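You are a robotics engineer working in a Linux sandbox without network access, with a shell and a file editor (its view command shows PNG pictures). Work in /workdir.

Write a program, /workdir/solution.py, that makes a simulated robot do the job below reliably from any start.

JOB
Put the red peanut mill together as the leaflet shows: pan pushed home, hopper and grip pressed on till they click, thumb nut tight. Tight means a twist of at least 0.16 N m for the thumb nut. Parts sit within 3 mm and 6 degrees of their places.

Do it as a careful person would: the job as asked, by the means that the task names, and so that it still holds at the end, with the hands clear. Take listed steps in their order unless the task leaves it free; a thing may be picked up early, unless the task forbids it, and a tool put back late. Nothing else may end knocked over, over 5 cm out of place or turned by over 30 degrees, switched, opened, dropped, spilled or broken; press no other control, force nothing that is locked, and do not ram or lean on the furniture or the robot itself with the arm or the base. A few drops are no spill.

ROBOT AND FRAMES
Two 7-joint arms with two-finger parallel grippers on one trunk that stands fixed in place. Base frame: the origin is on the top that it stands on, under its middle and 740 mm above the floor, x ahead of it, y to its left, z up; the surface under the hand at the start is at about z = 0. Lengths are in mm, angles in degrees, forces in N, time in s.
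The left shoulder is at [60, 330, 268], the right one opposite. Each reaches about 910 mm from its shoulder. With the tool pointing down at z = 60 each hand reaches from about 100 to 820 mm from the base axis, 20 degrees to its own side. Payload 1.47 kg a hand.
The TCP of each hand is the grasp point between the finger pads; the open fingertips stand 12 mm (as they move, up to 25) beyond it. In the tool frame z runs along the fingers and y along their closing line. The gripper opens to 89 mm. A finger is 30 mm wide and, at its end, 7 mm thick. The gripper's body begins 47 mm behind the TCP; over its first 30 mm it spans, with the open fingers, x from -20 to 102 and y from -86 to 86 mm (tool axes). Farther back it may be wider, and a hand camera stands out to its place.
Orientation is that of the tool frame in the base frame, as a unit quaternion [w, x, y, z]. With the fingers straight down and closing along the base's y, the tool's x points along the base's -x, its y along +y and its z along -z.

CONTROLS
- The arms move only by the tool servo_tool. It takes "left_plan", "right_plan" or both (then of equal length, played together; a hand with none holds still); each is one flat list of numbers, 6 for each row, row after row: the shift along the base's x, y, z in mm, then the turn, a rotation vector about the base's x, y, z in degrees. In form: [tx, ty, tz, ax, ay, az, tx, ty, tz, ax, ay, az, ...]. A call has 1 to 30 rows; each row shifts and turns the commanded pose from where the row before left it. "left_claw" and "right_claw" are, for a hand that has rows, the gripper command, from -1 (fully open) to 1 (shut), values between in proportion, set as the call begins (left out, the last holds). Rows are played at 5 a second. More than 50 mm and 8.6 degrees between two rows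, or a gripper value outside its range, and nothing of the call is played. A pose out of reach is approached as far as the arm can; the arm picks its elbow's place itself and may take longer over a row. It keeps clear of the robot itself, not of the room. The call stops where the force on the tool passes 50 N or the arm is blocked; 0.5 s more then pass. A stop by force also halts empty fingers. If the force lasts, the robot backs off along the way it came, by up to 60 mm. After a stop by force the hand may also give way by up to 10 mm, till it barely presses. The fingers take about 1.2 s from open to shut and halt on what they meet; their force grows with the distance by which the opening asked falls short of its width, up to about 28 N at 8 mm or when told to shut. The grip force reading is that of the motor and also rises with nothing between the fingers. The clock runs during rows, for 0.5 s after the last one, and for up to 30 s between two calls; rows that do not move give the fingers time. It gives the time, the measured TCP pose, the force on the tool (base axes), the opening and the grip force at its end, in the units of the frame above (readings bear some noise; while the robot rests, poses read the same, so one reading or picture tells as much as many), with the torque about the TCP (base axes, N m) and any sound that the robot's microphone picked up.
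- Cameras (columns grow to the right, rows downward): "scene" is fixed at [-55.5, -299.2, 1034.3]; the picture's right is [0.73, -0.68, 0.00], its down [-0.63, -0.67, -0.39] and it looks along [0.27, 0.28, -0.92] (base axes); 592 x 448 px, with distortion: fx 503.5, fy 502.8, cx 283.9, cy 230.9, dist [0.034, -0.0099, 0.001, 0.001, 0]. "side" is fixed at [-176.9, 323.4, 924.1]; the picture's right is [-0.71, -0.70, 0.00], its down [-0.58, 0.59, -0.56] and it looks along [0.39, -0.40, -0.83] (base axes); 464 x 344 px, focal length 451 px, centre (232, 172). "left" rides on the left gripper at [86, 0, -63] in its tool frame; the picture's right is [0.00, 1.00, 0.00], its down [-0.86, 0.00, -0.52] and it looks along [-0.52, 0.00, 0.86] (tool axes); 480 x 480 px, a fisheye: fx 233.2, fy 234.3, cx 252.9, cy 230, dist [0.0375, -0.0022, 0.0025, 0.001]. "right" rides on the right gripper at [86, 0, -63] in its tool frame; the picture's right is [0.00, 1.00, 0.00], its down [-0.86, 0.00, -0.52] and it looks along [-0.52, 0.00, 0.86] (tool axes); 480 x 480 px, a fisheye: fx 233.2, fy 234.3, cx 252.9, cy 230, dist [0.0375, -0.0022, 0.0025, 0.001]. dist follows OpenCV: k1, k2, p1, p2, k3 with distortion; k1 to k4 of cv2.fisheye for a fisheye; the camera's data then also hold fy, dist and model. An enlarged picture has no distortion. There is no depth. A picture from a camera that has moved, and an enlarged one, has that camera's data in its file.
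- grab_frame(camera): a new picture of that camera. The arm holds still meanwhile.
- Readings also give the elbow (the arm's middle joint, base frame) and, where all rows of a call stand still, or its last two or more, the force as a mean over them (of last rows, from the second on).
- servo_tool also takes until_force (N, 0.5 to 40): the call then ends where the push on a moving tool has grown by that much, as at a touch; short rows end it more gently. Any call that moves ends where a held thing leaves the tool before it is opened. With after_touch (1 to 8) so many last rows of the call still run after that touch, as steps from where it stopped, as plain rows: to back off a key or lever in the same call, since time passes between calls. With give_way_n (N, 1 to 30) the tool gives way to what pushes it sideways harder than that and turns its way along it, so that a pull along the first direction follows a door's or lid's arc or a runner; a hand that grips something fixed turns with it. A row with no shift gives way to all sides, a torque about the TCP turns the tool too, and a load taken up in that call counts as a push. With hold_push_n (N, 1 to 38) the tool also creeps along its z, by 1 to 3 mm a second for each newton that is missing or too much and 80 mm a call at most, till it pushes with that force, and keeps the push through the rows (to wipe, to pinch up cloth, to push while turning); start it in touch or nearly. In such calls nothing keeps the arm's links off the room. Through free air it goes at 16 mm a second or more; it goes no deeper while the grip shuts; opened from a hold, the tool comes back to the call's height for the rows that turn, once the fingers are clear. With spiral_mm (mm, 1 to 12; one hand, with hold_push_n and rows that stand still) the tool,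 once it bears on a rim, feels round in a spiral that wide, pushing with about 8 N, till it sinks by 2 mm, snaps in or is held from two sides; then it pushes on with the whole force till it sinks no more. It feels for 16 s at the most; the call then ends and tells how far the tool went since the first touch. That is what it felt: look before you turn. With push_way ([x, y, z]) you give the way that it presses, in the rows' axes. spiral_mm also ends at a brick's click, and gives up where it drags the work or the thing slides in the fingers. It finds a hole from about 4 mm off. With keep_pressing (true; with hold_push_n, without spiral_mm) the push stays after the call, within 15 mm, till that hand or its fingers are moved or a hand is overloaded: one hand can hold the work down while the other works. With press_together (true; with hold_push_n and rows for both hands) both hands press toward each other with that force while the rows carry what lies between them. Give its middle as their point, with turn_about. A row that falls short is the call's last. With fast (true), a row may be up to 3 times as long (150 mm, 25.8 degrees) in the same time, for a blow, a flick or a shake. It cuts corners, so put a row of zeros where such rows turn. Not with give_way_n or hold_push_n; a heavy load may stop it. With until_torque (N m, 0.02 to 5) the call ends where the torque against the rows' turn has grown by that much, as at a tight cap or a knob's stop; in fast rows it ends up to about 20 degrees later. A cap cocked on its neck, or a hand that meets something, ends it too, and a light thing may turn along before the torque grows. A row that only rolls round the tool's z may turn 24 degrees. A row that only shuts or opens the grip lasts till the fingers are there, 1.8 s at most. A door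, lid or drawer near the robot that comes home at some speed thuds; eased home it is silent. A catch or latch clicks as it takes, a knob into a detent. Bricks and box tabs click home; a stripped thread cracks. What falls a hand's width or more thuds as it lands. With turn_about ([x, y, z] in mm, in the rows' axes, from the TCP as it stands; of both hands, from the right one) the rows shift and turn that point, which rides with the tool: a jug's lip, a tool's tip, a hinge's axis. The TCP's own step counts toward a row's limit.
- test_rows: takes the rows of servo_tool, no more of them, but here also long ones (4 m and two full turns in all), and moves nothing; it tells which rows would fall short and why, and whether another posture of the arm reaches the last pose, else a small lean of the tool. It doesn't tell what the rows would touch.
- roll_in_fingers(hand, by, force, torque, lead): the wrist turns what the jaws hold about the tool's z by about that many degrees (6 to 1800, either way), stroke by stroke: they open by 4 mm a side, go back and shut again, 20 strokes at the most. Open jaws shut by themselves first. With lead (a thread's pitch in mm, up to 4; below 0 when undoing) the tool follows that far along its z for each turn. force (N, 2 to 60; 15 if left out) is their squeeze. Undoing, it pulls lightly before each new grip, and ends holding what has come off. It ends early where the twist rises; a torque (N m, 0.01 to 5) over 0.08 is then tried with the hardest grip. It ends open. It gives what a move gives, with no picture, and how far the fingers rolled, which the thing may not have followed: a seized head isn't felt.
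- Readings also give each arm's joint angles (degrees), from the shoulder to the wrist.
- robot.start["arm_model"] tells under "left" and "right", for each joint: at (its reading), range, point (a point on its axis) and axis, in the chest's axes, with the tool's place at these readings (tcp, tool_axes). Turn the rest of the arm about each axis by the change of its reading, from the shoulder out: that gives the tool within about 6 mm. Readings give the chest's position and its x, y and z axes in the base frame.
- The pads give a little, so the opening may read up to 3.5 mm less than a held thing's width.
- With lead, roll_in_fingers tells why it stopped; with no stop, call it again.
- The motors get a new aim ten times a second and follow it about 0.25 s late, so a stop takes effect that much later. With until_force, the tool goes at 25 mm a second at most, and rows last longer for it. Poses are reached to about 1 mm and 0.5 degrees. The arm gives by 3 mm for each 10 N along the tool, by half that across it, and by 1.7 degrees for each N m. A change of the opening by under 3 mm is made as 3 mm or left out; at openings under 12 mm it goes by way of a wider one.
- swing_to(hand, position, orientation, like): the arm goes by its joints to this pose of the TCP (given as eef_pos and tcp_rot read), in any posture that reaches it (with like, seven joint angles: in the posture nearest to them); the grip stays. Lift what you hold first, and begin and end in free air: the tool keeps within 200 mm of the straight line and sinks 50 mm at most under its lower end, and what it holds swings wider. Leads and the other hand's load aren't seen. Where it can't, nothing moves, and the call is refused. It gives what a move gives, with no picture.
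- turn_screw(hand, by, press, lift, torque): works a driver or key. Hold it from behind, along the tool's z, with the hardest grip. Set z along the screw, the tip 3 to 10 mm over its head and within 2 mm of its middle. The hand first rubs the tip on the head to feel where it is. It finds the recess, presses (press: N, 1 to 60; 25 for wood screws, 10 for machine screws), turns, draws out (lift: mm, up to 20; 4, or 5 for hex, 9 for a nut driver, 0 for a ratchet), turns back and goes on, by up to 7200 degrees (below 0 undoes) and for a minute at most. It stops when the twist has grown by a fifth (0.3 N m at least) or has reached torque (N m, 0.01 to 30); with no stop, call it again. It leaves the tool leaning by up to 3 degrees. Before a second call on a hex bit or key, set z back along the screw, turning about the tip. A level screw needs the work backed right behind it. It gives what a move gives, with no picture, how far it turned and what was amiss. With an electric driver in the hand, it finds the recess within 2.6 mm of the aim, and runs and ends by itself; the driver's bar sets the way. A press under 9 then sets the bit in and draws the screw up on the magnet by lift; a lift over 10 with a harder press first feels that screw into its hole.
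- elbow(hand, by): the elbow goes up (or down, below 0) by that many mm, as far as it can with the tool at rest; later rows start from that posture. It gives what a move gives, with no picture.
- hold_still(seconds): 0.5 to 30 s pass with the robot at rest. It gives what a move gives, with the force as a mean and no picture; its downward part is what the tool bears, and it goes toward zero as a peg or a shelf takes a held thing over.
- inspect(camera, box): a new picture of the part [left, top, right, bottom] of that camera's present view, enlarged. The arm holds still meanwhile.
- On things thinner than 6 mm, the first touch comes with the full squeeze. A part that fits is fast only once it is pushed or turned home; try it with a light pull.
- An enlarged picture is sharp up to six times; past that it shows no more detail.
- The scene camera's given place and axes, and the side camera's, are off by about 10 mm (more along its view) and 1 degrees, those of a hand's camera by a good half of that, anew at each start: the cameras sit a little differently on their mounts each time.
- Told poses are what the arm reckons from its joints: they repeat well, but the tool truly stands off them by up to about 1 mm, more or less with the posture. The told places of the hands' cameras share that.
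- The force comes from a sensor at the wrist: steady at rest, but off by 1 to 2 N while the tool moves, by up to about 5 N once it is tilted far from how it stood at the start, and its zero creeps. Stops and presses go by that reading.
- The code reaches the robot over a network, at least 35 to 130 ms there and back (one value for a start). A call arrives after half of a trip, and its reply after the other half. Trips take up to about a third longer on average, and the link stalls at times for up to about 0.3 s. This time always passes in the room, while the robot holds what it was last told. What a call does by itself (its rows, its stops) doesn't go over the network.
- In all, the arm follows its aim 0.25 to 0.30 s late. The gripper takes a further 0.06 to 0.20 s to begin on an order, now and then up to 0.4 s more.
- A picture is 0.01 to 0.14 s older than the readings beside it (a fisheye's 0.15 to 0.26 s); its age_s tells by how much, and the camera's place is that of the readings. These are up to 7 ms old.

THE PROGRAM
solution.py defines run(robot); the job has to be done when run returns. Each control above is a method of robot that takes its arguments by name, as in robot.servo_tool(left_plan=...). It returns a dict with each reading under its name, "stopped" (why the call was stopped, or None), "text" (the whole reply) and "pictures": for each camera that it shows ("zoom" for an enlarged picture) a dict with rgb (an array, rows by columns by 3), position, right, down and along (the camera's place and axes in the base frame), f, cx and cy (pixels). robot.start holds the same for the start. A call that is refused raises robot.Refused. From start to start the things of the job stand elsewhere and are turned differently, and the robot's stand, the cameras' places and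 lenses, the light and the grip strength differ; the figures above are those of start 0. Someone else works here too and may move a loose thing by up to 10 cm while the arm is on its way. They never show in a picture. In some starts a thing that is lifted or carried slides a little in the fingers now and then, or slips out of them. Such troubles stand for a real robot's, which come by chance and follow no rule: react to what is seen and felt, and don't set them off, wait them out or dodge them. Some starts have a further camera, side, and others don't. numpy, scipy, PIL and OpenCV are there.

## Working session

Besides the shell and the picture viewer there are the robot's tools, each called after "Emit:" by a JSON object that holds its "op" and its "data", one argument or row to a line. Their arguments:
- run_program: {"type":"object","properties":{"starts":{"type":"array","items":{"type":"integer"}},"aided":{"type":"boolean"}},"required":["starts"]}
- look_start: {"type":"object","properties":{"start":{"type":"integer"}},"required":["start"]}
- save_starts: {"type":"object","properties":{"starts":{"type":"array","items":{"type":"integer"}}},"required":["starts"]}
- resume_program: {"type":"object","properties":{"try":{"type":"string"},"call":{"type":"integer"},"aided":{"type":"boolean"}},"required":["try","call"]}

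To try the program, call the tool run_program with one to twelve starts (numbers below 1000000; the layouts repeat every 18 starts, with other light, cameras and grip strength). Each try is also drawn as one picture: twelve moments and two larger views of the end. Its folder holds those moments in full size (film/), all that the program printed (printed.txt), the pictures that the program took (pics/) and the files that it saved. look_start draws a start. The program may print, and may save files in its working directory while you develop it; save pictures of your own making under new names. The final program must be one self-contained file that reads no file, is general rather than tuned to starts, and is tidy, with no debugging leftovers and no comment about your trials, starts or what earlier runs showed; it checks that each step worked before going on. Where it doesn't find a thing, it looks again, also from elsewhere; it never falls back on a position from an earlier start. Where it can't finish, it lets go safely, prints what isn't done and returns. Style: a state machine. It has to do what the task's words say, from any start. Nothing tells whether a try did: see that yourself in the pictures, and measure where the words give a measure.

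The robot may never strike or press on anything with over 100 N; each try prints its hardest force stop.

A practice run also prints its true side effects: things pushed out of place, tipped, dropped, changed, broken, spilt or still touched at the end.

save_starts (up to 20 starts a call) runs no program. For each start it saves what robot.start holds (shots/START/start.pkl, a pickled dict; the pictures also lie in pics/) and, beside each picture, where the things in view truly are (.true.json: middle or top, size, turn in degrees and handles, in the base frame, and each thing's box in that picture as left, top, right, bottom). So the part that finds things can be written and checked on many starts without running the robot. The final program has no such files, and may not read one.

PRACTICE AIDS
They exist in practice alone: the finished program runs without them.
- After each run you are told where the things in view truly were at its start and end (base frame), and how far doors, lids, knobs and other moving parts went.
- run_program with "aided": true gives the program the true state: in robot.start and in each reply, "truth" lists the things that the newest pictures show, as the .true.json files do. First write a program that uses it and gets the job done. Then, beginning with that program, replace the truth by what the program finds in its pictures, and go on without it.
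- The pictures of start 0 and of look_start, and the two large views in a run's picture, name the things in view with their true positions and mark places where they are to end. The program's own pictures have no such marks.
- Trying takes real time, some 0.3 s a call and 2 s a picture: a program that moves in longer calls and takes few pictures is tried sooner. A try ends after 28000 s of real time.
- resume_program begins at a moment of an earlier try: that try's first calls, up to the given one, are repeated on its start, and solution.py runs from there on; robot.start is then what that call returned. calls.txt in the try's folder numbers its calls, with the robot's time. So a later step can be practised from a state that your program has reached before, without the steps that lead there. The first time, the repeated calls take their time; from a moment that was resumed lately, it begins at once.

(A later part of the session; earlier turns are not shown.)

View /workdir/runs/057_start119/film.png

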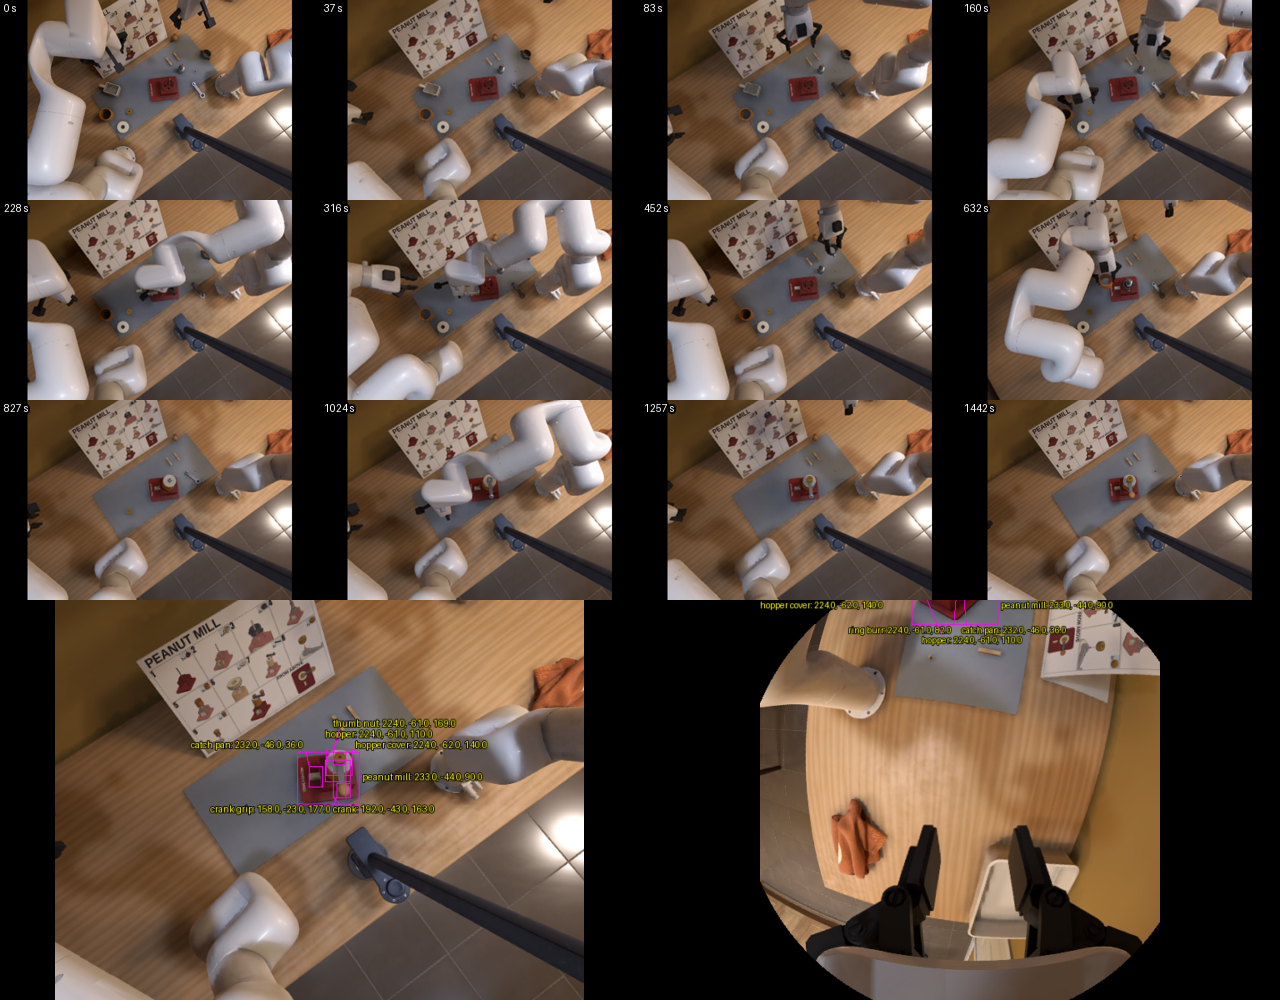

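```bash
cd /workdir && cat -n src/k_job.py
```

```text
     1	
     2	
     3	# ---------------------------------------------------------------- the job
     4	
     5	ORDER = ("pan", "burr", "auger", "hopper", "cover", "crank", "nut", "grip")
     6	CLICKS = ("hopper", "grip")
     7	CATCH = 1.5
     8	TOLERANCE = 2.2
     9	MOST_SETBACKS = 10
    10	MOST_REPEATS = 25
    11	
    12	# The parts that have to be felt home, and how far short of their seats they can be worked on.
    13	SLACK = {"pan": 75, "hopper": 6, "nut": 12, "grip": 8}
    14	
    15	# How far aside and how far turned a part is tried, one after the other, when it doesn't go in.
    16	TRIES = ((0, 0, 0), (0, 0, 0), (0, 0, 2.5), (0, 0, -2.5), (0.8, 0, 0), (0, 0.8, 0), (-0.8, 0, 0), (0, -0.8, 0))
    17	
    18	
    19	def inward(name):
    20	    """The way that a part goes in, in the frame of its seat."""
    21	    return EY if name == "pan" else -EZ
    22	
    23	
    24	class Job(Worker):
    25	    """The state machine: each state does one step, checks it and returns the next state."""
    26	
    27	    def __init__(self, robot):
    28	        super().__init__(Rig(robot), World())
    29	        self.planner = Planner(self.rig.arms, self.world)
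    30	        self.felt, self.last_seen, self.reviewed = set(), {}, False
    31	        self.setbacks, self.repeats = Counter(), Counter()
    32	        self.part = self.hand = self.path = None
    33	        self.cameras = []
    34	
    35	    def run(self):
    36	        state = self.survey
    37	        while state:
    38	            state = self.advance(state)
    39	
    40	    def advance(self, state):
    41	        try:
    42	            self.repeats[self.part, state.__name__] += 1
    43	            if self.repeats[self.part, state.__name__] > MOST_REPEATS and state != self.give_up:
    44	                return self.give_up
    45	            return state()
    46	        except Trouble as trouble:
    47	            print(f"{self.part or 'bench'}, {state.__name__}: {trouble}")
    48	            self.flops, self.attempt = self.flops + self.attempt, []
    49	            self.setbacks[self.part] += 1
    50	            if self.setbacks[self.part] >= MOST_SETBACKS:
    51	                return self.give_up
    52	            return {Moved: self.follow_mill, Slipped: self.put_down}.get(type(trouble), self.recover)
    53	
    54	    # ---- what the states share
    55	
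    56	    def seat(self):
    57	        return self.world.mill @ self.world.seat(self.part)
    58	
    59	    def short(self, name):
    60	        """How far a part that is in the mill stands short of its seat."""
    61	        return -(inv(self.world.seat(name)) @ self.world.seats[name])[:3, 3] @ inward(name)
    62	
    63	    def done(self, name):
    64	        if name not in self.world.seats or self.short(name) > TOLERANCE:
    65	            return False
    66	        if name == "crank":
    67	            settled = "nut" in self.world.seats or self.repeats[name, "straighten"]
    68	            return abs(heading(self.world.seats[name][:3, 0])) < (3.2 if settled else 1.5)
    69	        return name in self.felt or name not in SLACK
    70	
    71	    def needs_square(self):
    72	        return self.part == "crank" and "auger" in self.world.seats
    73	
    74	    def front(self):
    75	        """The side from which the part is best seen in the mill, if there is one."""
    76	        return -self.world.mill[:3, 1] * (self.part == "pan")
    77	
    78	    def tool_for(self, station):
    79	        """The tool's pose that brings the held part to a station of its path, which is given from its seat."""
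    80	        return self.seat() @ station @ self.load[self.hand].pose
    81	
    82	    def focus(self, station):
    83	        return apply(self.seat() @ station, (0, 45, 20) if self.part == "pan" else (0, 0, 0))
    84	
    85	    def bring(self, options, at_mill):
    86	        """Takes the held part to the start of a path, and measures there how it sits in the hand."""
    87	        name, hand, grasp = self.part, self.hand, self.load[self.hand]
    88	        option = self.begin(options)
    89	        self.check_hold(hand)
    90	        self.path = inv(self.seat()) @ option.detail
    91	        watched = self.watch(hand, self.focus(self.path[1]), option.way[1], self.swept(option), self.front() * at_mill)
    92	        self.cameras = [hand] + [other(hand)] * watched
    93	        point = apply(self.held(hand), BODIES[name].centre) - 45 * EZ
    94	        self.measure(hand, self.cameras, point, 125, at_mill)
    95	        slid, turned = gap(self.load[hand].pose, grasp.pose)
    96	        if slid > 5 or turned > 7:
    97	            raise Trouble("it has shifted in the fingers")
    98	
    99	    def line_up(self, station):
   100	        """Brings the held part to a station, as the cameras see it."""
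   101	        for _ in range(3):
   102	            before = self.tool_for(station)
   103	            self.measure(self.hand, self.cameras, self.focus(station), 75, True)
   104	            shifted, turned = gap(self.tool_for(station), before)
   105	            if shifted > 6 or turned > 7:
   106	                raise Trouble("it has shifted in the fingers")
   107	            self.creep(self.hand, self.tool_for(station))
   108	            if shifted < 1 and turned < 1.5:
   109	                break
   110	
   111	    def fit_in_mill(self, views, point, places):
   112	        """The part's fit, if it shows near one of some poses in the mill's frame, the likeliest first."""
   113	        name, world = self.part, self.world
   114	        self.anchor(views, point, name, world.mill @ places[0])
   115	        spread = (1, 3.5, 0.4, 0.5, 0.5, 1.5) if name == "pan" else (1, 1, 3, 2, 2, 3)
   116	        fit = best_fit(BODIES[name], world.mill @ np.array(places), views, spread, world.mounted(name),
   117	                       pivot=np.zeros(3), play=0.2, frame=self.seat())
   118	        shows = fit.score > 0.15 and not shows_through(BODIES[name], fit.pose, views, world.mounted(name))
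   119	        return fit if shows else None
   120	
   121	    def sits(self, place):
   122	        """Notes how the part sits if a pose has it in the mill as it should be; tells whether it has."""
   123	        name, world, way = self.part, self.world, inward(self.part)
   124	        off = inv(self.seat()) @ place
   125	        short, aside = -off[:3, 3] @ way, np.linalg.norm(np.cross(off[:3, 3], way))
   126	        if aside > 4.5 or angle(off[:3, 2], EZ) > 6 or not -6 < short < SLACK.get(name, TOLERANCE):
   127	            return False
   128	        world.loose.pop(name, None)
   129	        if short > TOLERANCE:
   130	            self.felt.discard(name)
   131	        world.seats[name] = world.seat(name) @ pose(-way * short * (name in SLACK and name not in self.felt))
   132	        if name == "crank":
   133	            world.square = 0.0
   134	            world.turn_crank(inv(world.mill) @ place)
   135	        return True
   136	
   137	    def take_in_place(self):
   138	        """Takes hold of the part where it sits in the mill."""
   139	        place = self.world.mill @ self.world.seats[self.part]
   140	        path = np.array([place, place, self.seat() if self.part == "crank" else place])
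   141	        hand = self.take(self.planner.picks(self.part, place, [(path, 0)]), place)
   142	        self.cameras = [hand]
   143	        return hand
   144	
   145	    def find_again(self, place):
   146	        """Looks at the part where the hand has just left it."""
   147	        self.last_seen[self.part] = apply(place, BODIES[self.part].centre)
   148	        self.examine(self.part, place)
   149	        return self.choose
   150	
   151	    def lower(self, way):
   152	        """Takes the held part down a way till it touches, lets it go and looks at it there."""
   153	        hand, (above, near, spot) = self.hand, way
   154	        self.exits[hand] = [above]
   155	        if self.creep(hand, near):
   156	            raise Trouble("the spot to set it down on isn't free")
   157	        self.exits[hand].append(near)
   158	        heights = (42, 35, 29, 24, 20, 16, 12, 8, 5, 2, 0, -2, -4)
   159	        self.ease(hand, [blend(spot, near, height / 50) for height in heights], -EZ, 2)
   160	        place = self.held(hand)
   161	        self.let_go(hand)
   162	        return self.find_again(place)
   163	
   164	    def free_hands(self):
   165	        """Takes the hands out into free air; they keep only a loose part that they still hold."""
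   166	        for hand, load in self.load.items():
   167	            if load and (not self.rig.grips(hand) or load.name in self.world.seats):
   168	                self.last_seen[load.name] = apply(self.held(hand), BODIES[load.name].centre)
   169	                self.let_go(hand)
   170	            self.withdraw(hand)
   171	
   172	    # ---- the states
   173	
   174	    def survey(self):
   175	        """Finds the mill, the furniture and the parts, and calibrates the cameras on the mill."""
   176	        world, shots = self.world, self.sweep()
   177	        views = [view for _, _, view in shots]
   178	        if not world.spot_mill(views):
   179	            raise Trouble("the mill wasn't found")
   180	        for hand in HANDS:
   181	            self.calibrate(hand)
   182	        for hand, tool, view in shots:
   183	            view.camera = tool @ self.rig.mounts[hand]
   184	        world.board, world.leaflet = find_furniture(views, world.mounted())
   185	        chart = Chart(views)
   186	        for name in RESTS:
   187	            self.locate(name, chart, tumbled=False)
   188	        return self.choose
   189	
   190	    def choose(self):
   191	        """Goes on with the first part that isn't done, once the pan's way is free."""
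   192	        self.part = next((name for name in (*self.world.in_lane(), *ORDER) if not self.done(name)), None)
   193	        self.attempt = []
   194	        if self.part is None:
   195	            return self.review
   196	        if self.part in self.world.loose and self.sits(self.world.loose[self.part]):
   197	            return self.choose
   198	        if self.part in self.world.seats:
   199	            return {"crank": self.straighten, "nut": self.tighten}.get(self.part, self.press)
   200	        if self.part not in self.world.loose:
   201	            return self.seek
   202	        return self.gauge if self.needs_square() else self.pick
   203	
   204	    def seek(self):
   205	        """Looks for the part round the place where it was last seen, and on the mill."""
   206	        last, mill = self.last_seen.pop(self.part, None), apply(self.world.mill, (0, -10, 80))
   207	        if last is None:
   208	            return self.take_stock
   209	        if self.locate(self.part, Chart(self.views_round(last))):
   210	            return self.choose
   211	        if self.locate(self.part, Chart(self.close_views(mill, 125), range(16, 170, 8), around(mill, 110)), 2):
   212	            return self.choose
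   213	        return self.take_stock
   214	
   215	    def take_stock(self):
   216	        """Looks all over the bench for the parts that aren't in the mill; any of them may have been moved."""
   217	        chart = Chart([view for _, _, view in self.sweep(PATCHES + OUTSKIRTS)])
   218	        for name, place in list(self.world.loose.items()):
   219	            self.examine(name, place)
   220	        if not self.locate(self.part, chart, 6):
   221	            self.setbacks[self.part] += 2
   222	            raise Trouble("it wasn't found")
   223	        return self.choose
   224	
   225	    def gauge(self):
   226	        """Finds how the auger's square is turned."""
   227	        auger = self.world.mill @ SEATS["auger"]
   228	        views = self.close_views(apply(auger, SQUARE.centre), 25)
   229	        fit = best_fit(SQUARE, [auger @ turn(EZ, spin) for spin in range(0, 90, 15)], views,
   230	                       (1, 1, 0.7, 0.2, 0.2, 7), self.world.mounted("auger"))
   231	        if fit.score < 0.25:
   232	            raise Moved("the auger's square wasn't made out")
   233	        self.world.square = wrap(heading((inv(auger) @ fit.pose)[:3, 0]), 90)
   234	        return self.carry if any(self.load.values()) else self.pick
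   235	
   236	    def pick(self):
   237	        """Takes the part so that it can go into the mill or, failing that, be set down in a better place."""
   238	        name, place = self.part, self.world.loose[self.part]
   239	        options = self.planner.picks(name, place, self.planner.seating(name))
   240	        if not options or options[0].cost > 7 or self.setbacks[name]:
   241	            options = cheapest(options + self.planner.detours(name, place, 3 + 3 * self.repeats[name, "set_down"]))
   242	        self.last_seen[name] = apply(place, BODIES[name].centre)
   243	        try:
   244	            self.hand = hand = self.take(options, place)
   245	        except Blocked:
   246	            return self.nudge
   247	        del self.world.loose[name]
   248	        way = [*self.exits[hand], self.rig.tool(hand)]
   249	        self.lift(hand)
   250	        try:
   251	            self.check_hold(hand)
   252	        except Slipped:
   253	            return self.lower(way)
   254	        return self.carry
   255	
   256	    def nudge(self):
   257	        """Shoves a part that can't be taken as it lies."""
   258	        name, place = self.part, self.world.loose[self.part]
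   259	        option = self.begin(self.planner.nudges(name), lambda option: 0)
   260	        hand, (above, ready, end) = option.hand, option.way
   261	        self.confirm(hand, name, place)
   262	        self.exits[hand] = [above]
   263	        if self.creep(hand, ready):
   264	            raise Trouble(f"the {hand} hand met something on its way to the {name}")
   265	        self.exits[hand].append(ready)
   266	        self.creep(hand, end)
   267	        place = pose(self.rig.tool(hand)[:3, 3] - ready[:3, 3]) @ place
   268	        self.withdraw(hand)
   269	        return self.find_again(place)
   270	
   271	    def carry(self):
   272	        """Brings the part over the mill, if it is held so that it can go in."""
   273	        options = self.planner.fittings(self.hand, self.load[self.hand])
   274	        if not options or options[0].cost > 6 + 3 * self.repeats[self.part, "set_down"]:
   275	            return self.set_down
   276	        try:
   277	            self.bring(options, True)
   278	        except Blocked:
   279	            return self.set_down
   280	        return self.insert
   281	
   282	    def set_down(self):
   283	        """Stands the part on a free spot, to be taken anew."""
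   284	        self.bring(self.planner.set_downs(self.hand, self.load[self.hand]), False)
   285	        return self.lower(self.tool_for(self.path))
   286	
   287	    def put_down(self):
   288	        """Lowers a part that has slipped in the fingers onto a free spot, by feel alone."""
   289	        hand = self.hand
   290	        self.free_hands()
   291	        if not self.load[hand]:
   292	            return self.recover
   293	        self.creep(hand, shift(z=35) @ self.rig.tool(hand))
   294	        return self.lower(self.begin(self.planner.set_downs(hand, self.load[hand])).way)
   295	
   296	    def insert(self):
   297	        """Lines the part up just short of its place and eases it in."""
   298	        hand, name, way = self.hand, self.part, inward(self.part)
   299	        (entry, gate, stop), end = self.path[:3], self.path[-1]
   300	        length = back = (stop - gate)[:3, 3] @ way
   301	        self.exits[hand] = [self.tool_for(entry)]
   302	        if self.creep(hand, self.tool_for(gate)):
   303	            raise Trouble("it met something on its way to the mill")
   304	        self.exits[hand].append(self.tool_for(gate))
   305	        zero = self.rig.wrench(hand)
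   306	        for across, along, spin in TRIES:
   307	            self.line_up(raised(stop, -way * back))
   308	            aim = raised(stop @ turn(EZ, spin), across * EX + along * np.cross(way, EX))
   309	            steps = [d for d in np.arange(-1, back - 1, 2)[::-1] if d < 7 or d > length - 17 or d % 16 == 15]
   310	            self.ease(hand, [self.tool_for(raised(aim, -way * d)) for d in steps], self.seat()[:3, :3] @ way, 3)
   311	            self.check_hold(hand)
   312	            short = (stop - inv(self.seat()) @ self.held(hand))[:3, 3] @ way
   313	            if short < 1.5 + CATCH * (name in CLICKS):
   314	                break
   315	            back = min(length, short + 4)
   316	            self.creep(hand, self.tool_for(raised(stop, -way * back)))
   317	        else:
   318	            raise Trouble("it wouldn't go in")
   319	        if name == "auger":
   320	            self.slide_down(hand, zero)
   321	        self.exits[hand] = [shift(z=(entry - end)[2, 3]) @ self.rig.tool(hand)]
   322	        self.world.seats[name] = self.world.seat(name) @ pose(way * (way @ end[:3, 3]))
   323	        self.felt.discard(name)
   324	        if name == "crank":
   325	            self.swivel(hand)
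   326	        if name == "nut" and self.screw_down(hand):
   327	            self.felt.add(name)
   328	            self.world.seats[name] = SEATS[name]
   329	        self.let_go(hand)
   330	        return self.verify
   331	
   332	    def verify(self):
   333	        """Looks at the part in the mill from where the hands are and, in doubt, from better places."""
   334	        name, world, seat = self.part, self.world, self.world.seat(self.part)
   335	        places = [world.seats.get(name, seat)]
   336	        point = apply(world.mill @ places[0], (0, 0, 20) if name == "pan" else BODIES[name].centre)
   337	        views, self.cameras = [self.rig.look(hand, point, 80) for hand in self.cameras], []
   338	        fit = self.fit_in_mill(views, point, places)
   339	        if fit and fit.score > 0.3 and self.sits(fit.pose):
   340	            return self.choose
   341	        places += [seat @ pose(-inward(name) * short) for short in np.arange(0, np.abs(GATES[name]).max(), 7)]
   342	        places += [seat @ turn(EZ, spin) for spin in range(8, 360, 8) if name == "crank"]
   343	        fit = self.fit_in_mill(self.close_views(point, 100, self.front()), point, places)
   344	        if fit and fit.score > 0.3 and self.sits(fit.pose):
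   345	            return self.choose
   346	        world.seats.pop(name, None)
   347	        self.last_seen[name] = point
   348	        if fit:
   349	            self.examine(name, fit.pose)
   350	        return self.choose
   351	
   352	    def press(self):
   353	        """Pushes the pan home, or presses the hopper or the grip on till it clicks."""
   354	        name, world = self.part, self.world
   355	        option = self.begin(self.planner.pushes(name, max(0, self.short(name))), lambda option: option.detail[0])
   356	        hand, (above, ready, end), left = option.hand, option.way, option.detail[1]
   357	        way, point = unit((end - ready)[:3, 3]), self.seat()[:3, 3]
   358	        self.anchor([self.rig.look(hand, point, 100)], point, name, world.mill @ world.seats[name])
   359	        self.exits[hand], snaps = [above], self.rig.snaps
   360	        if self.creep(hand, ready):
   361	            raise Trouble(f"the {hand} hand met something on its way to push")
   362	        self.exits[hand].append(ready)
   363	        self.creep(hand, raised(end, -4 * way))
   364	        goals = [raised(end, way * d) for d in ([0] if left else np.arange(-2, 16, 1.5))]
   365	        touched = self.ease(hand, goals, way, 28 if name in CLICKS else 4)
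   366	        missing = (end - self.rig.tool(hand))[:3, 3] @ way
   367	        self.withdraw(hand)
   368	        if missing > 3 or not (touched or left):
   369	            raise Trouble("it wasn't felt to go home")
   370	        world.seats[name] = world.seat(name) @ pose(-inward(name) * left)
   371	        if self.rig.snaps > snaps or not (left or name in CLICKS):
   372	            self.felt.add(name)
   373	        elif name in CLICKS and self.repeats[name, "press"] % 2 == 0:
   374	            return self.tug
   375	        self.cameras = [hand]
   376	        return self.verify
   377	
   378	    def tug(self):
   379	        """Tries a part that wasn't heard to click with a light pull.
   380	
   381	        If it comes off it is put on anew, the hopper with its other end down: only one of its ends clicks.
   382	        """
   383	        self.hand = hand = self.take_in_place()
   384	        held_fast = self.ease(hand, [shift(z=height) @ self.rig.tool(hand) for height in (1.5, 3, 4.5, 6)], EZ, 4)
   385	        self.check_hold(hand)
   386	        if held_fast:
   387	            self.felt.add(self.part)
   388	            self.let_go(hand)
   389	            return self.verify
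   390	        del self.world.seats[self.part]
   391	        if self.part == "hopper":
   392	            self.load[hand] = self.load[hand]._replace(pose=turned_over("hopper") @ self.load[hand].pose)
   393	        self.withdraw(hand)
   394	        return self.carry
   395	
   396	    def straighten(self):
   397	        """Takes the crank where it sits and turns it to its heading; the nut has to be tried again after that."""
   398	        hand = self.take_in_place()
   399	        self.felt.discard("nut")
   400	        self.swivel(hand)
   401	        self.let_go(hand)
   402	        return self.verify
   403	
   404	    def tighten(self):
   405	        """Takes the nut where it sits and rolls it on."""
   406	        hand = self.take_in_place()
   407	        if not self.screw_down(hand):
   408	            raise Trouble("it didn't get tight")
   409	        self.felt.add("nut")
   410	        self.world.seats["nut"] = SEATS["nut"]
   411	        self.let_go(hand)
   412	        return self.verify
   413	
   414	    def review(self):
   415	        """Makes sure that the later steps haven't shaken the pan out, and takes the hands clear."""
   416	        if not self.reviewed:
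   417	            self.part, self.reviewed = "pan", True
   418	            return self.verify
   419	        for hand in HANDS:
   420	            self.retire(hand)
   421	        print("The mill is assembled.")
   422	
   423	    def recover(self):
   424	        """Gets the hands free and goes on from what they hold."""
   425	        self.free_hands()
   426	        self.cameras = []
   427	        if self.world.leaflet is None:
   428	            return self.survey
   429	        if any(self.load.values()):
   430	            return self.gauge if self.needs_square() else self.carry
   431	        if self.part is None:
   432	            return self.choose
   433	        self.world.loose.pop(self.part, None)
   434	        last = self.last_seen.get(self.part)
   435	        at_mill = last is not None and np.hypot(*(last - self.seat()[:3, 3])[:2]) < (100 if self.part == "pan" else 45)
   436	        return self.verify if at_mill or self.part in self.world.seats else self.seek
   437	
   438	    def follow_mill(self):
   439	        """Finds the mill anew, and how its crank is turned."""
   440	        self.free_hands()
   441	        world, last = self.world, self.world.mill
   442	        world.mill_in_doubt = True
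   443	        if not world.spot_mill(self.views_round(last[:3, 3])):
   444	            world.spot_mill([view for _, _, view in self.sweep()])
   445	        world.mill_in_doubt = False
   446	        views = self.close_views(apply(world.mill, (0, 0, 90)), 125)
   447	        guesses = [last] + [world.mill @ turn(EZ, spin) for spin in (0, 90, 180, 270)]
   448	        fit = max((Fit(world.stack(), guess, views, (4, 4, 0.7, 0.2, 0.2, 2)) for guess in guesses),
   449	                  key=lambda fit: fit.evidence)
   450	        if fit.score < 0.3:
   451	            raise Moved("the mill wasn't found")
   452	        world.mill = level(fit.pose, BOARD_TOP)
   453	        if "crank" in world.seats:
   454	            guesses = [world.mill @ turn(EZ, spin) @ world.seats["crank"] for spin in range(0, 360, 12)]
   455	            fit = best_fit(BODIES["crank"], guesses, views, (0.6, 0.6, 0.6, 1, 1, 6), world.mounted("crank"),
   456	                           pivot=np.zeros(3))
   457	            world.turn_crank(inv(world.mill) @ fit.pose)
   458	        return self.recover
   459	
   460	    def give_up(self):
   461	        """Sets down what is held, takes the hands clear and tells what is left."""
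   462	        with contextlib.suppress(Trouble):
   463	            self.free_hands()
   464	            if any(self.load.values()):
   465	                self.set_down()
   466	        for hand in HANDS:
   467	            with contextlib.suppress(Trouble):
   468	                if self.load[hand]:
   469	                    self.exits[hand] = [self.rig.tool(hand)]
   470	                    self.creep(hand, shift(z=-self.rig.tool(hand)[2, 3]) @ self.rig.tool(hand))
   471	                    self.let_go(hand)
   472	                self.retire(hand)
   473	        print("Not done:", ", ".join(name for name in ORDER if not self.done(name)) or "the last check")
   474	
   475	
   476	def run(robot):
   477	    Job(robot).run()
```

```bash
cd /workdir && cat -n src/j_work.py; cat -n src/d_rig.py
```

```text
     1	
     2	
     3	# ---------------------------------------------------------------- handling parts
     4	
     5	TOUCH = 7.0
     6	CRANK_PLAY = 1.8
     7	PINCH = (0, 0, 16)
     8	
     9	
    10	class Worker(Scout):
    11	    """Takes hold of parts, measures them against the mill and moves them near other things."""
    12	
    13	    def __init__(self, rig, world):
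    14	        super().__init__(rig, world)
    15	        self.exits = {hand: [] for hand in HANDS}
    16	        self.attempt, self.flops = [], []
    17	
    18	    def misgiving(self, option):
    19	        """The option's cost, raised for each time that one much like it has ended in trouble."""
    20	        return option.cost + 3 * sum(np.all(np.less(gap(option.way[-1], flop), (25, 20))) for flop in self.flops)
    21	
    22	    def swept(self, option):
    23	        arm = self.rig.arms[option.hand]
    24	        return whole_arm(arm, arm.solve(option.way, option.posture, 12)[0]).reshape(-1, 4)
    25	
    26	    def begin(self, options, opening=None):
    27	        """Takes an arm to the start of the best of the options that it has a way to."""
    28	        tried = []
    29	        for option in sorted(options, key=self.misgiving):
    30	            hand = option.hand
    31	            if any(hand == each.hand and np.abs(option.posture - each.posture).max() < 25 for each in tried):
    32	                continue
    33	            if opening and abs(opening(option) - self.rig.opening(hand)) > 2:
    34	                self.rig.jaws(hand, opening(option))
    35	            free = room_between(self.swept(option)[None], self.arm_balls(other(hand)))[0] > 40
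    36	            if free and self.travel(hand, option.posture) or self.make_room(hand) and self.travel(hand, option.posture):
    37	                if self.rig.can_follow(hand, option.way[1:]):
    38	                    self.attempt = [option.way[-1]]
    39	                    return option
    40	            tried.append(option)
    41	        raise Blocked("no way was found")
    42	
    43	    def creep(self, hand, goal):
    44	        """Goes straight to a pose until something is touched; tells whether the hand fell short."""
    45	        touched = self.rig.move(hand, goal, 25, until_force=TOUCH)
    46	        return gap(self.rig.tool(hand), goal)[0] > (2 if touched else 4)
    47	
    48	    def ease(self, hand, goals, way, limit):
    49	        """Goes through poses a small step apart, yielding to side forces, until the hand pushes along the
    50	        way with the limit or something snaps in; tells whether that happened."""
    51	        rig, aside = self.rig, np.zeros(3)
    52	        zero, snaps = rig.force(hand), rig.snaps
    53	        for goal in goals:
    54	            stopped = rig.move(hand, raised(goal, aside), 25, until_force=limit + 4)
    55	            force = rig.force(hand) - zero
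    56	            if stopped or -force @ way > limit or rig.snaps > snaps:
    57	                return True
    58	            across = force - (force @ way) * way
    59	            aside += 0.1 * across * (np.linalg.norm(across) > 1.5)
    60	        return False
    61	
    62	    def withdraw(self, hand):
    63	        """Goes back out by the way that the hand came in."""
    64	        while self.exits[hand]:
    65	            goal = self.exits[hand].pop()
    66	            if all(self.rig.move(hand, goal, until_force=15) for _ in range(2)):
    67	                raise Trouble(f"the {hand} hand was caught on its way out")
    68	
    69	    def let_go(self, hand):
    70	        grasp, self.load[hand] = self.load[hand], None
    71	        self.rig.jaws(hand, grasp.width + GAPE)
    72	        self.withdraw(hand)
    73	
    74	    def spans(self, hand, grasp):
    75	        """Whether the jaws stand as far apart as they should in a grasp."""
    76	        return -3.6 < self.rig.opening(hand) - grasp.width < 3
    77	
    78	    def check_hold(self, hand):
    79	        grasp = self.load[hand]
    80	        if not self.rig.grips(hand):
    81	            raise Trouble(f"the {grasp.name} isn't in the {hand} hand")
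    82	        if not self.spans(hand, grasp):
    83	            raise Slipped(f"the {grasp.name} has slipped in the {hand} hand")
    84	
    85	    def held(self, hand):
    86	        return self.rig.tool(hand) @ inv(self.load[hand].pose)
    87	
    88	    def confirm(self, hand, name, place):
    89	        """Where a part lies, by a look from the hand that is about to take it."""
    90	        body, things = BODIES[name], self.world.things(name)
    91	        views = [self.rig.look(hand, apply(place, body.centre), body.radius + 15)]
    92	        fit = best_fit(body, [place], views, (2.5, 2.5, 0.4, 0.7, 0.7, 2.5), things)
    93	        if fit.points < 60:
    94	            return place
    95	        if fit.score < 0.42:
    96	            rival = best_fit(body, [place], views, (12, 12, 0.4, 0.7, 0.7, 12), things)
    97	            if fit.score < 0.25 or rival.beats(fit, 0.08):
    98	                raise Trouble(f"the {name} isn't where it was")
    99	        return fit.pose
   100	
   101	    def take(self, options, place):
   102	        """Shuts a hand on a part; tells which hand."""
   103	        option = self.begin(options, lambda option: option.detail.width + GAPE)
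   104	        hand, grasp = option.hand, option.detail
   105	        self.exits[hand] = []
   106	        for station in (1, 2):
   107	            place = self.confirm(hand, grasp.name, place)
   108	            way = approach(place @ grasp.pose)
   109	            self.exits[hand].append(way[station - 1])
   110	            if self.creep(hand, way[station]):
   111	                raise Trouble(f"the {hand} hand met something on its way to the {grasp.name}")
   112	        self.rig.jaws(hand, 0)
   113	        if not self.spans(hand, grasp):
   114	            self.rig.jaws(hand, grasp.width + GAPE)
   115	            raise Trouble(f"the {hand} hand didn't get a good hold of the {grasp.name}")
   116	        self.load[hand] = grasp
   117	        return hand
   118	
   119	    def lift(self, hand):
   120	        """Raises the part just taken till it is clear of whatever may lie about."""
   121	        top, near = self.exits[hand]
   122	        poses = np.array([blend(near, top, share) for share in np.linspace(0.1, 1, 10)])
   123	        room = room_among(self.world.hazards(True), carried(poses, self.balls(hand)))
   124	        self.exits[hand][0] = next(iter(poses[room > 20]), top)
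   125	        self.withdraw(hand)
   126	
   127	    def watch(self, hand, point, tool, shun, front):
   128	        """Sets the other hand's camera where it sees a point from another side than this hand's will."""
   129	        own = unit((tool @ self.rig.mounts[hand])[:3, 3] - point)
   130	
   131	        def dislike(eyes):
   132	            lines = unit(eyes - point)
   133	            return (4 * (lines @ own) ** 2 + 6 * (lines @ tool[:3, 1]) ** 2 + 2 * lines[:, 2] +
   134	                    8 * np.maximum(0, 0.2 - lines @ front) + np.linalg.norm(eyes - point, axis=1) / 100)
   135	
   136	        return self.aim(other(hand), point, [260, 320, 400], [30, 47, 62], dislike, shun)
   137	
   138	    def anchor(self, views, point, name, place):
   139	        """Sets the cameras' poses right by the mill as their views show it, the named part aside."""
   140	        world, part = self.world, [(BODIES[name], place)]
   141	        found = [(view, Fit(world.assembly(name), world.mill, [view], (1.5, 1.5, 1, 0.2, 0.2, 0.5), part,
   142	                            apply(inv(world.mill), point))) for view in views]
   143	        sure = [fit for _, fit in found if fit.points > 150]
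   144	        drifts = [np.hypot(*(apply(fit.pose @ inv(world.mill), point) - point)[:2]) for fit in sure if fit.score > 0.25]
   145	        if sure and max(drifts, default=np.inf) > 3.5:
   146	            raise Moved("the mill isn't where it was")
   147	        if len(sure) == 2 and min(fit.score for fit in sure) > 0.3:
   148	            world.mill = level(blend(sure[0].pose, sure[1].pose, 0.5), BOARD_TOP)
   149	        for view, fit in found:
   150	            if fit.score > 0.25:
   151	                view.camera = world.mill @ inv(fit.pose) @ view.camera
   152	        if "crank" in world.seats and name in ("nut", "grip") and len(views) > 1:
   153	            others = [thing for thing in world.mounted(name) if thing[0] is not BODIES["crank"]] + part
   154	            fit = best_fit(BODIES["crank"], [world.mill @ world.seats["crank"]], views, (0.6, 0.6, 0.6, 1, 1.2, 3),
   155	                           others, pivot=np.zeros(3), play=0.2, frame=world.mill)
   156	            if fit.score < 0.25:
   157	                raise Moved("the crank isn't as it was")
   158	            world.turn_crank(inv(world.mill) @ fit.pose)
   159	
   160	    def measure(self, hand, cameras, point, radius, at_mill):
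   161	        """Finds out how the part sits in the hand."""
   162	        self.check_hold(hand)
   163	        grasp, held = self.load[hand], self.held(hand)
   164	        views = [self.rig.look(camera, point, radius) for camera in cameras]
   165	        if at_mill:
   166	            self.anchor(views, point, grasp.name, held)
   167	        tool, things = self.rig.tool(hand), self.world.things(grasp.name)
   168	
   169	        def fitted(tips, spread):
   170	            across = np.cross(EY, grasp.pose[2, :3])
   171	            guesses = [tool @ turn(across, roll, PINCH) @ turn(EY, pitch, PINCH) @ inv(grasp.pose)
   172	                       for pitch, roll in tips]
   173	            return best_fit(BODIES[grasp.name], guesses, views, spread, things, pivot=apply(grasp.pose, PINCH),
   174	                            play=0.2, frame=tool)
   175	
   176	        fit = fitted([(0, 0)], (2.5, 1.2, 2.5, 2, 4, 2))
   177	        if fit.score < 0.42:
   178	            tips = [*itertools.product(range(-60, 61, 15), [0]), *itertools.product((-10, 10), (-22, -11, 11, 22))]
   179	            rival = fitted(tips, (5, 1.8, 5, 3, 7, 3))
   180	            fit = rival if rival.beats(fit, 0.04) else fit
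   181	        if fit.score < 0.25:
   182	            raise Slipped(f"the {grasp.name} wasn't made out in the {hand} hand")
   183	        place = by_lugs(fit.pose, views, things) if grasp.name == "burr" else fit.pose
   184	        self.load[hand] = grasp._replace(pose=inv(place) @ tool)
   185	
   186	    def slide_down(self, hand, zero):
   187	        """Takes the held auger down the rod by feel; zero is the wrench in free air.
   188	
   189	        Where it binds it is tipped the way that the rod twists it; where it sticks it is tried a little aside.
   190	        """
   191	        rig, top, seat = self.rig, apply(self.world.mill, ROD_TOP * EZ), self.world.mill @ SEATS["auger"]
   192	        goal, aside, tries = rig.tool(hand), (0, 0), itertools.cycle(arc(0.8, count=4))
   193	        for _ in range(70):
   194	            stopped = rig.move(hand, shift(*aside) @ goal, 25, until_force=10)
   195	            self.check_hold(hand)
   196	            (force, torque), bottom = rig.wrench(hand) - zero, self.held(hand)[:3, 3]
   197	            short, stuck = bottom[2] - seat[2, 3], stopped or force[2] > 4
   198	            if short < 0.7 + 4 * stuck:
   199	                return
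   200	            if force[2] > 1.5:
   201	                pivot = (bottom + top) / 2
   202	                moment = (torque + np.cross(rig.tool(hand)[:3, 3] - pivot, force)) * (1, 1, 0)
   203	                goal = turn(moment, min(1.2, np.linalg.norm(moment) / 200), pivot) @ goal
   204	            if stuck and short < 20:
   205	                aside = next(tries)
   206	            yielding = 0.1 * force[:2] * (np.hypot(*force[:2]) > 1.5)
   207	            goal = shift(*yielding, rig.tool(hand)[2, 3] - goal[2, 3] + (2 if stuck else -min(4, short + 1))) @ goal
   208	        raise Trouble("it wouldn't go down the rod")
   209	
   210	    def swivel(self, hand):
   211	        """Turns the held crank about the rod till it points as the leaflet shows, and on by its play."""
   212	        def pointing():
   213	            return heading((inv(world.mill) @ self.held(hand))[:3, 0])
   214	
   215	        world = self.world
   216	        aim = -np.clip(pointing(), -CRANK_PLAY, CRANK_PLAY)
   217	        for _ in range(4):
   218	            start, off = self.rig.tool(hand), pointing() - aim
   219	            if abs(off) > 0.8:
   220	                spins = np.linspace(0, -off, 2 + int(abs(off) / 4))[1:]
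   221	                self.ease(hand, [turn(EZ, spin, world.mill[:3, 3]) @ start for spin in spins], -EZ, 8)
   222	        world.square = 0.0
   223	        world.turn_crank(SEATS["crank"] @ turn(EZ, pointing() - aim))
   224	        self.exits[hand] = [shift(z=55) @ self.rig.tool(hand)]
   225	
   226	    def screw_down(self, hand):
   227	        """Rolls the held nut on until it is tight; tells whether it is."""
   228	        for _ in range(6):
   229	            reply = self.rig.call("roll_in_fingers", hand=hand, by=1800, lead=1.0, torque=0.25, force=20)
   230	            self.rig.aims[hand], self.rig.settled = self.rig.tool(hand), False
   231	            self.exits[hand] = [shift(z=55) @ self.rig.tool(hand)]
   232	            if reply["stopped"]:
   233	                return "torque asked for" in reply["stopped"]
   234	        return False
     1	
     2	
     3	# ---------------------------------------------------------------- the robot
     4	
     5	class Trouble(Exception):
     6	    """A step didn't go as planned."""
     7	
     8	
     9	class Refusal(Trouble):
    10	    """The robot wouldn't carry out a call."""
    11	
    12	
    13	class Blocked(Trouble):
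    14	    """No arm has a way to where it is needed."""
    15	
    16	
    17	class Moved(Trouble):
    18	    """The mill isn't where it was last seen."""
    19	
    20	
    21	class Slipped(Trouble):
    22	    """A part is still in the hand, but not as it was taken."""
    23	
    24	
    25	def told_camera(picture):
    26	    u, _, v = np.linalg.svd(np.c_[picture["right"], picture["down"], picture["along"]])
    27	    return pose(picture["position"], u @ v)
    28	
    29	
    30	class Rig:
    31	    """The robot's controls and latest readings, in terms of poses."""
    32	
    33	    def __init__(self, robot):
    34	        self.robot, self.now, self.snaps = robot, robot.start, 0
    35	        chest = pose(self.now["chest position"], np.array(self.now["chest axes"]).T)
    36	        self.arms = {hand: Arm(self.now["arm_model"][hand], chest) for hand in HANDS}
    37	        self.lenses = {hand: self.now["pictures"][hand] for hand in HANDS}
    38	        self.mounts = {hand: inv(self.tool(hand)) @ told_camera(self.lenses[hand]) for hand in HANDS}
    39	        self.aims = {hand: self.tool(hand) for hand in HANDS}
    40	        self.settled = False
    41	
    42	    def call(self, name, **arguments):
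    43	        try:
    44	            reply = getattr(self.robot, name)(**arguments)
    45	        except self.robot.Refused as refusal:
    46	            raise Refusal(f"{name} was refused: {refusal}") from None
    47	        if "left_eef_pos" in reply:
    48	            self.now = reply
    49	        self.snaps += "snap" in reply["text"]
    50	        return reply
    51	
    52	    def tool(self, hand):
    53	        w, x, y, z = self.now[hand + "_tcp_rot"]
    54	        return pose(self.now[hand + "_eef_pos"], Rotation.from_quat((x, y, z, w)).as_matrix())
    55	
    56	    def joints(self, hand):
    57	        return np.array(self.now[hand + "_joint angles"], float)
    58	
    59	    def opening(self, hand):
    60	        return float(np.clip(self.now[hand + "_width"], 0, FULL_OPENING))
    61	
    62	    def force(self, hand):
    63	        return np.array(self.now[hand + "_force"], float)
    64	
    65	    def wrench(self, hand):
    66	        """The force, and the torque in N mm."""
    67	        return np.array([self.force(hand), 1000 * np.array(self.now[hand + "_wrist_torque"])])
    68	
    69	    def grips(self, hand):
    70	        return self.opening(hand) > 3 and self.now[hand + "_grasp_force"] > 8
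    71	
    72	    def rows(self, hand, rows, **options):
    73	        """Plays the rows; tells whether they were stopped."""
    74	        self.settled = False
    75	        return bool(self.call("servo_tool", **{hand + "_plan": np.ravel(rows).tolist()}, **options)["stopped"])
    76	
    77	    def step(self, hand, offset, swing=(0, 0, 0), speed=100.0, **options):
    78	        """Shifts and turns the commanded pose; tells whether that was stopped."""
    79	        count = max(1, int(np.ceil(max(np.linalg.norm(offset) * 5 / speed, np.linalg.norm(swing) / 6))))
    80	        row = np.r_[offset, swing] / count
    81	        stopped = any(self.rows(hand, [row] * min(30, count - done), **options) for done in range(0, count, 30))
    82	        aim = self.aims[hand]
    83	        aim = pose(aim[:3, 3] + offset, turn(swing, np.linalg.norm(swing))[:3, :3] @ aim[:3, :3])
    84	        self.aims[hand] = self.tool(hand) if stopped else aim
    85	        return stopped
    86	
    87	    def move(self, hand, goal, speed=100.0, **options):
    88	        """Goes straight to a pose, making up for some of the last miss; tells whether it was stopped."""
    89	        here = self.aims[hand] = blend(self.aims[hand], self.tool(hand), 0.3)
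    90	        return self.step(hand, goal[:3, 3] - here[:3, 3], rotvec(goal @ inv(here)), speed, **options)
    91	
    92	    def can_follow(self, hand, way):
    93	        """Whether the robot would take the hand straight through some poses."""
    94	        rows = [np.r_[(b - a)[:3, 3], rotvec(b @ inv(a))] for a, b in itertools.pairwise([self.aims[hand], *way])]
    95	        return "fall short" not in self.call("test_rows", **{hand + "_plan": np.ravel(rows).tolist()})["text"]
    96	
    97	    def swing(self, hand, posture):
    98	        """Swings to a posture; tells whether the arm took about that one."""
    99	        goal = self.arms[hand].chain(posture)[0][0]
   100	        x, y, z, w = Rotation.from_matrix(goal[:3, :3]).as_quat().tolist()
   101	        self.settled = False
   102	        try:
   103	            reply = self.call("swing_to", hand=hand, position=goal[:3, 3].tolist(), orientation=[w, x, y, z],
   104	                              like=posture.tolist())
   105	        except Refusal:
   106	            return False
   107	        self.aims[hand] = goal
   108	        if gap(self.tool(hand), goal)[0] > 5:
   109	            self.aims[hand] = self.tool(hand)
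   110	            raise Trouble(f"the {hand} arm's swing was cut short: {reply['stopped']}")
   111	        return np.abs(self.joints(hand) - posture).max() < 45
   112	
   113	    def jaws(self, hand, opening):
   114	        self.rows(hand, np.zeros(6), **{hand + "_claw": float(np.clip(1 - 2 * opening / FULL_OPENING, -1, 1))})
   115	
   116	    def rest(self):
   117	        if not self.settled:
   118	            self.call("hold_still", seconds=0.5)
   119	        self.settled = True
   120	
   121	    def look(self, hand, point, radius):
   122	        """An enlarged picture of the surroundings of a point."""
   123	        self.rest()
   124	        tool = self.tool(hand)
   125	        lens = View(self.lenses[hand], tool @ self.mounts[hand])
   126	        size = np.array(lens.rgb.shape[1::-1])
   127	        half = np.clip(radius * lens.scale(point), size.min() / 12, size.min() / 3.6)
   128	        middle = np.clip(lens.project(point)[0], half, size - half)
   129	        box = np.rint(np.r_[middle - half, middle + half]).astype(int).tolist()
   130	        picture = self.call("inspect", camera=hand, box=box)["pictures"]["zoom"]
   131	        screens = [screen for each in HANDS for screen in gripper_screens(self.tool(each), self.opening(each))]
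   132	        return View(picture, lens.camera, screens)
```

```bash
cd /workdir && grep -l "Traceback\|Error" runs/*/printed.txt runs/*/log.txt 2>/dev/null | head -20; ls -d runs/*start82; tail -12 runs/*start82/printed.txt; tail -5 runs/*start82/log.txt
```

```text
runs/007_start0/printed.txt
runs/012_start0/printed.txt
runs/013_start0/printed.txt
runs/019_start11/printed.txt
runs/040_start77/printed.txt
runs/038_start82
burr, carry: the right arm's swing was cut short: stopped (right hand): the held thing left the tool; the commanded pose is now the measured one
auger, pick: the right hand met something on its way to the auger
auger, pick: the right hand met something on its way to the auger
auger, set_down: it has shifted in the fingers
   measure 352 auger [0.41, 0.65] w0.49 n172 [ 0.3 -0.  -0.1] [ 0.1 -0.   0.1] [0.54/550 [-0.5  0.7  0.6]] [0.48/922 [-0.1  0.   0. ]]
   ease 369 -106.4:0.4 -103.7:0.3 -102.6:0.4 -99.4:0.4 -98.1:0.3 -96.7:0.3 -94.2:0.4 -80.1:0.2 -63.9:0.2 -47.5:0.2 -31.9:0.4 -16.1:0.2 -6.2:0.1 -3.5:0.3 -2.1:0.3 -0.9:0.3/F5,4
371 auger verify (sim 630, real 918)
   verify 374 auger [0.47, 0.44] w0.41 n187 [ 0.  -0.4 -0.1] [-0. -0.  0.] [0.53/645 [0.  0.5 0.2]] [0.51/850 [0.1 0.  0.1]]
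374 hopper pick (sim 631, real 922)
```

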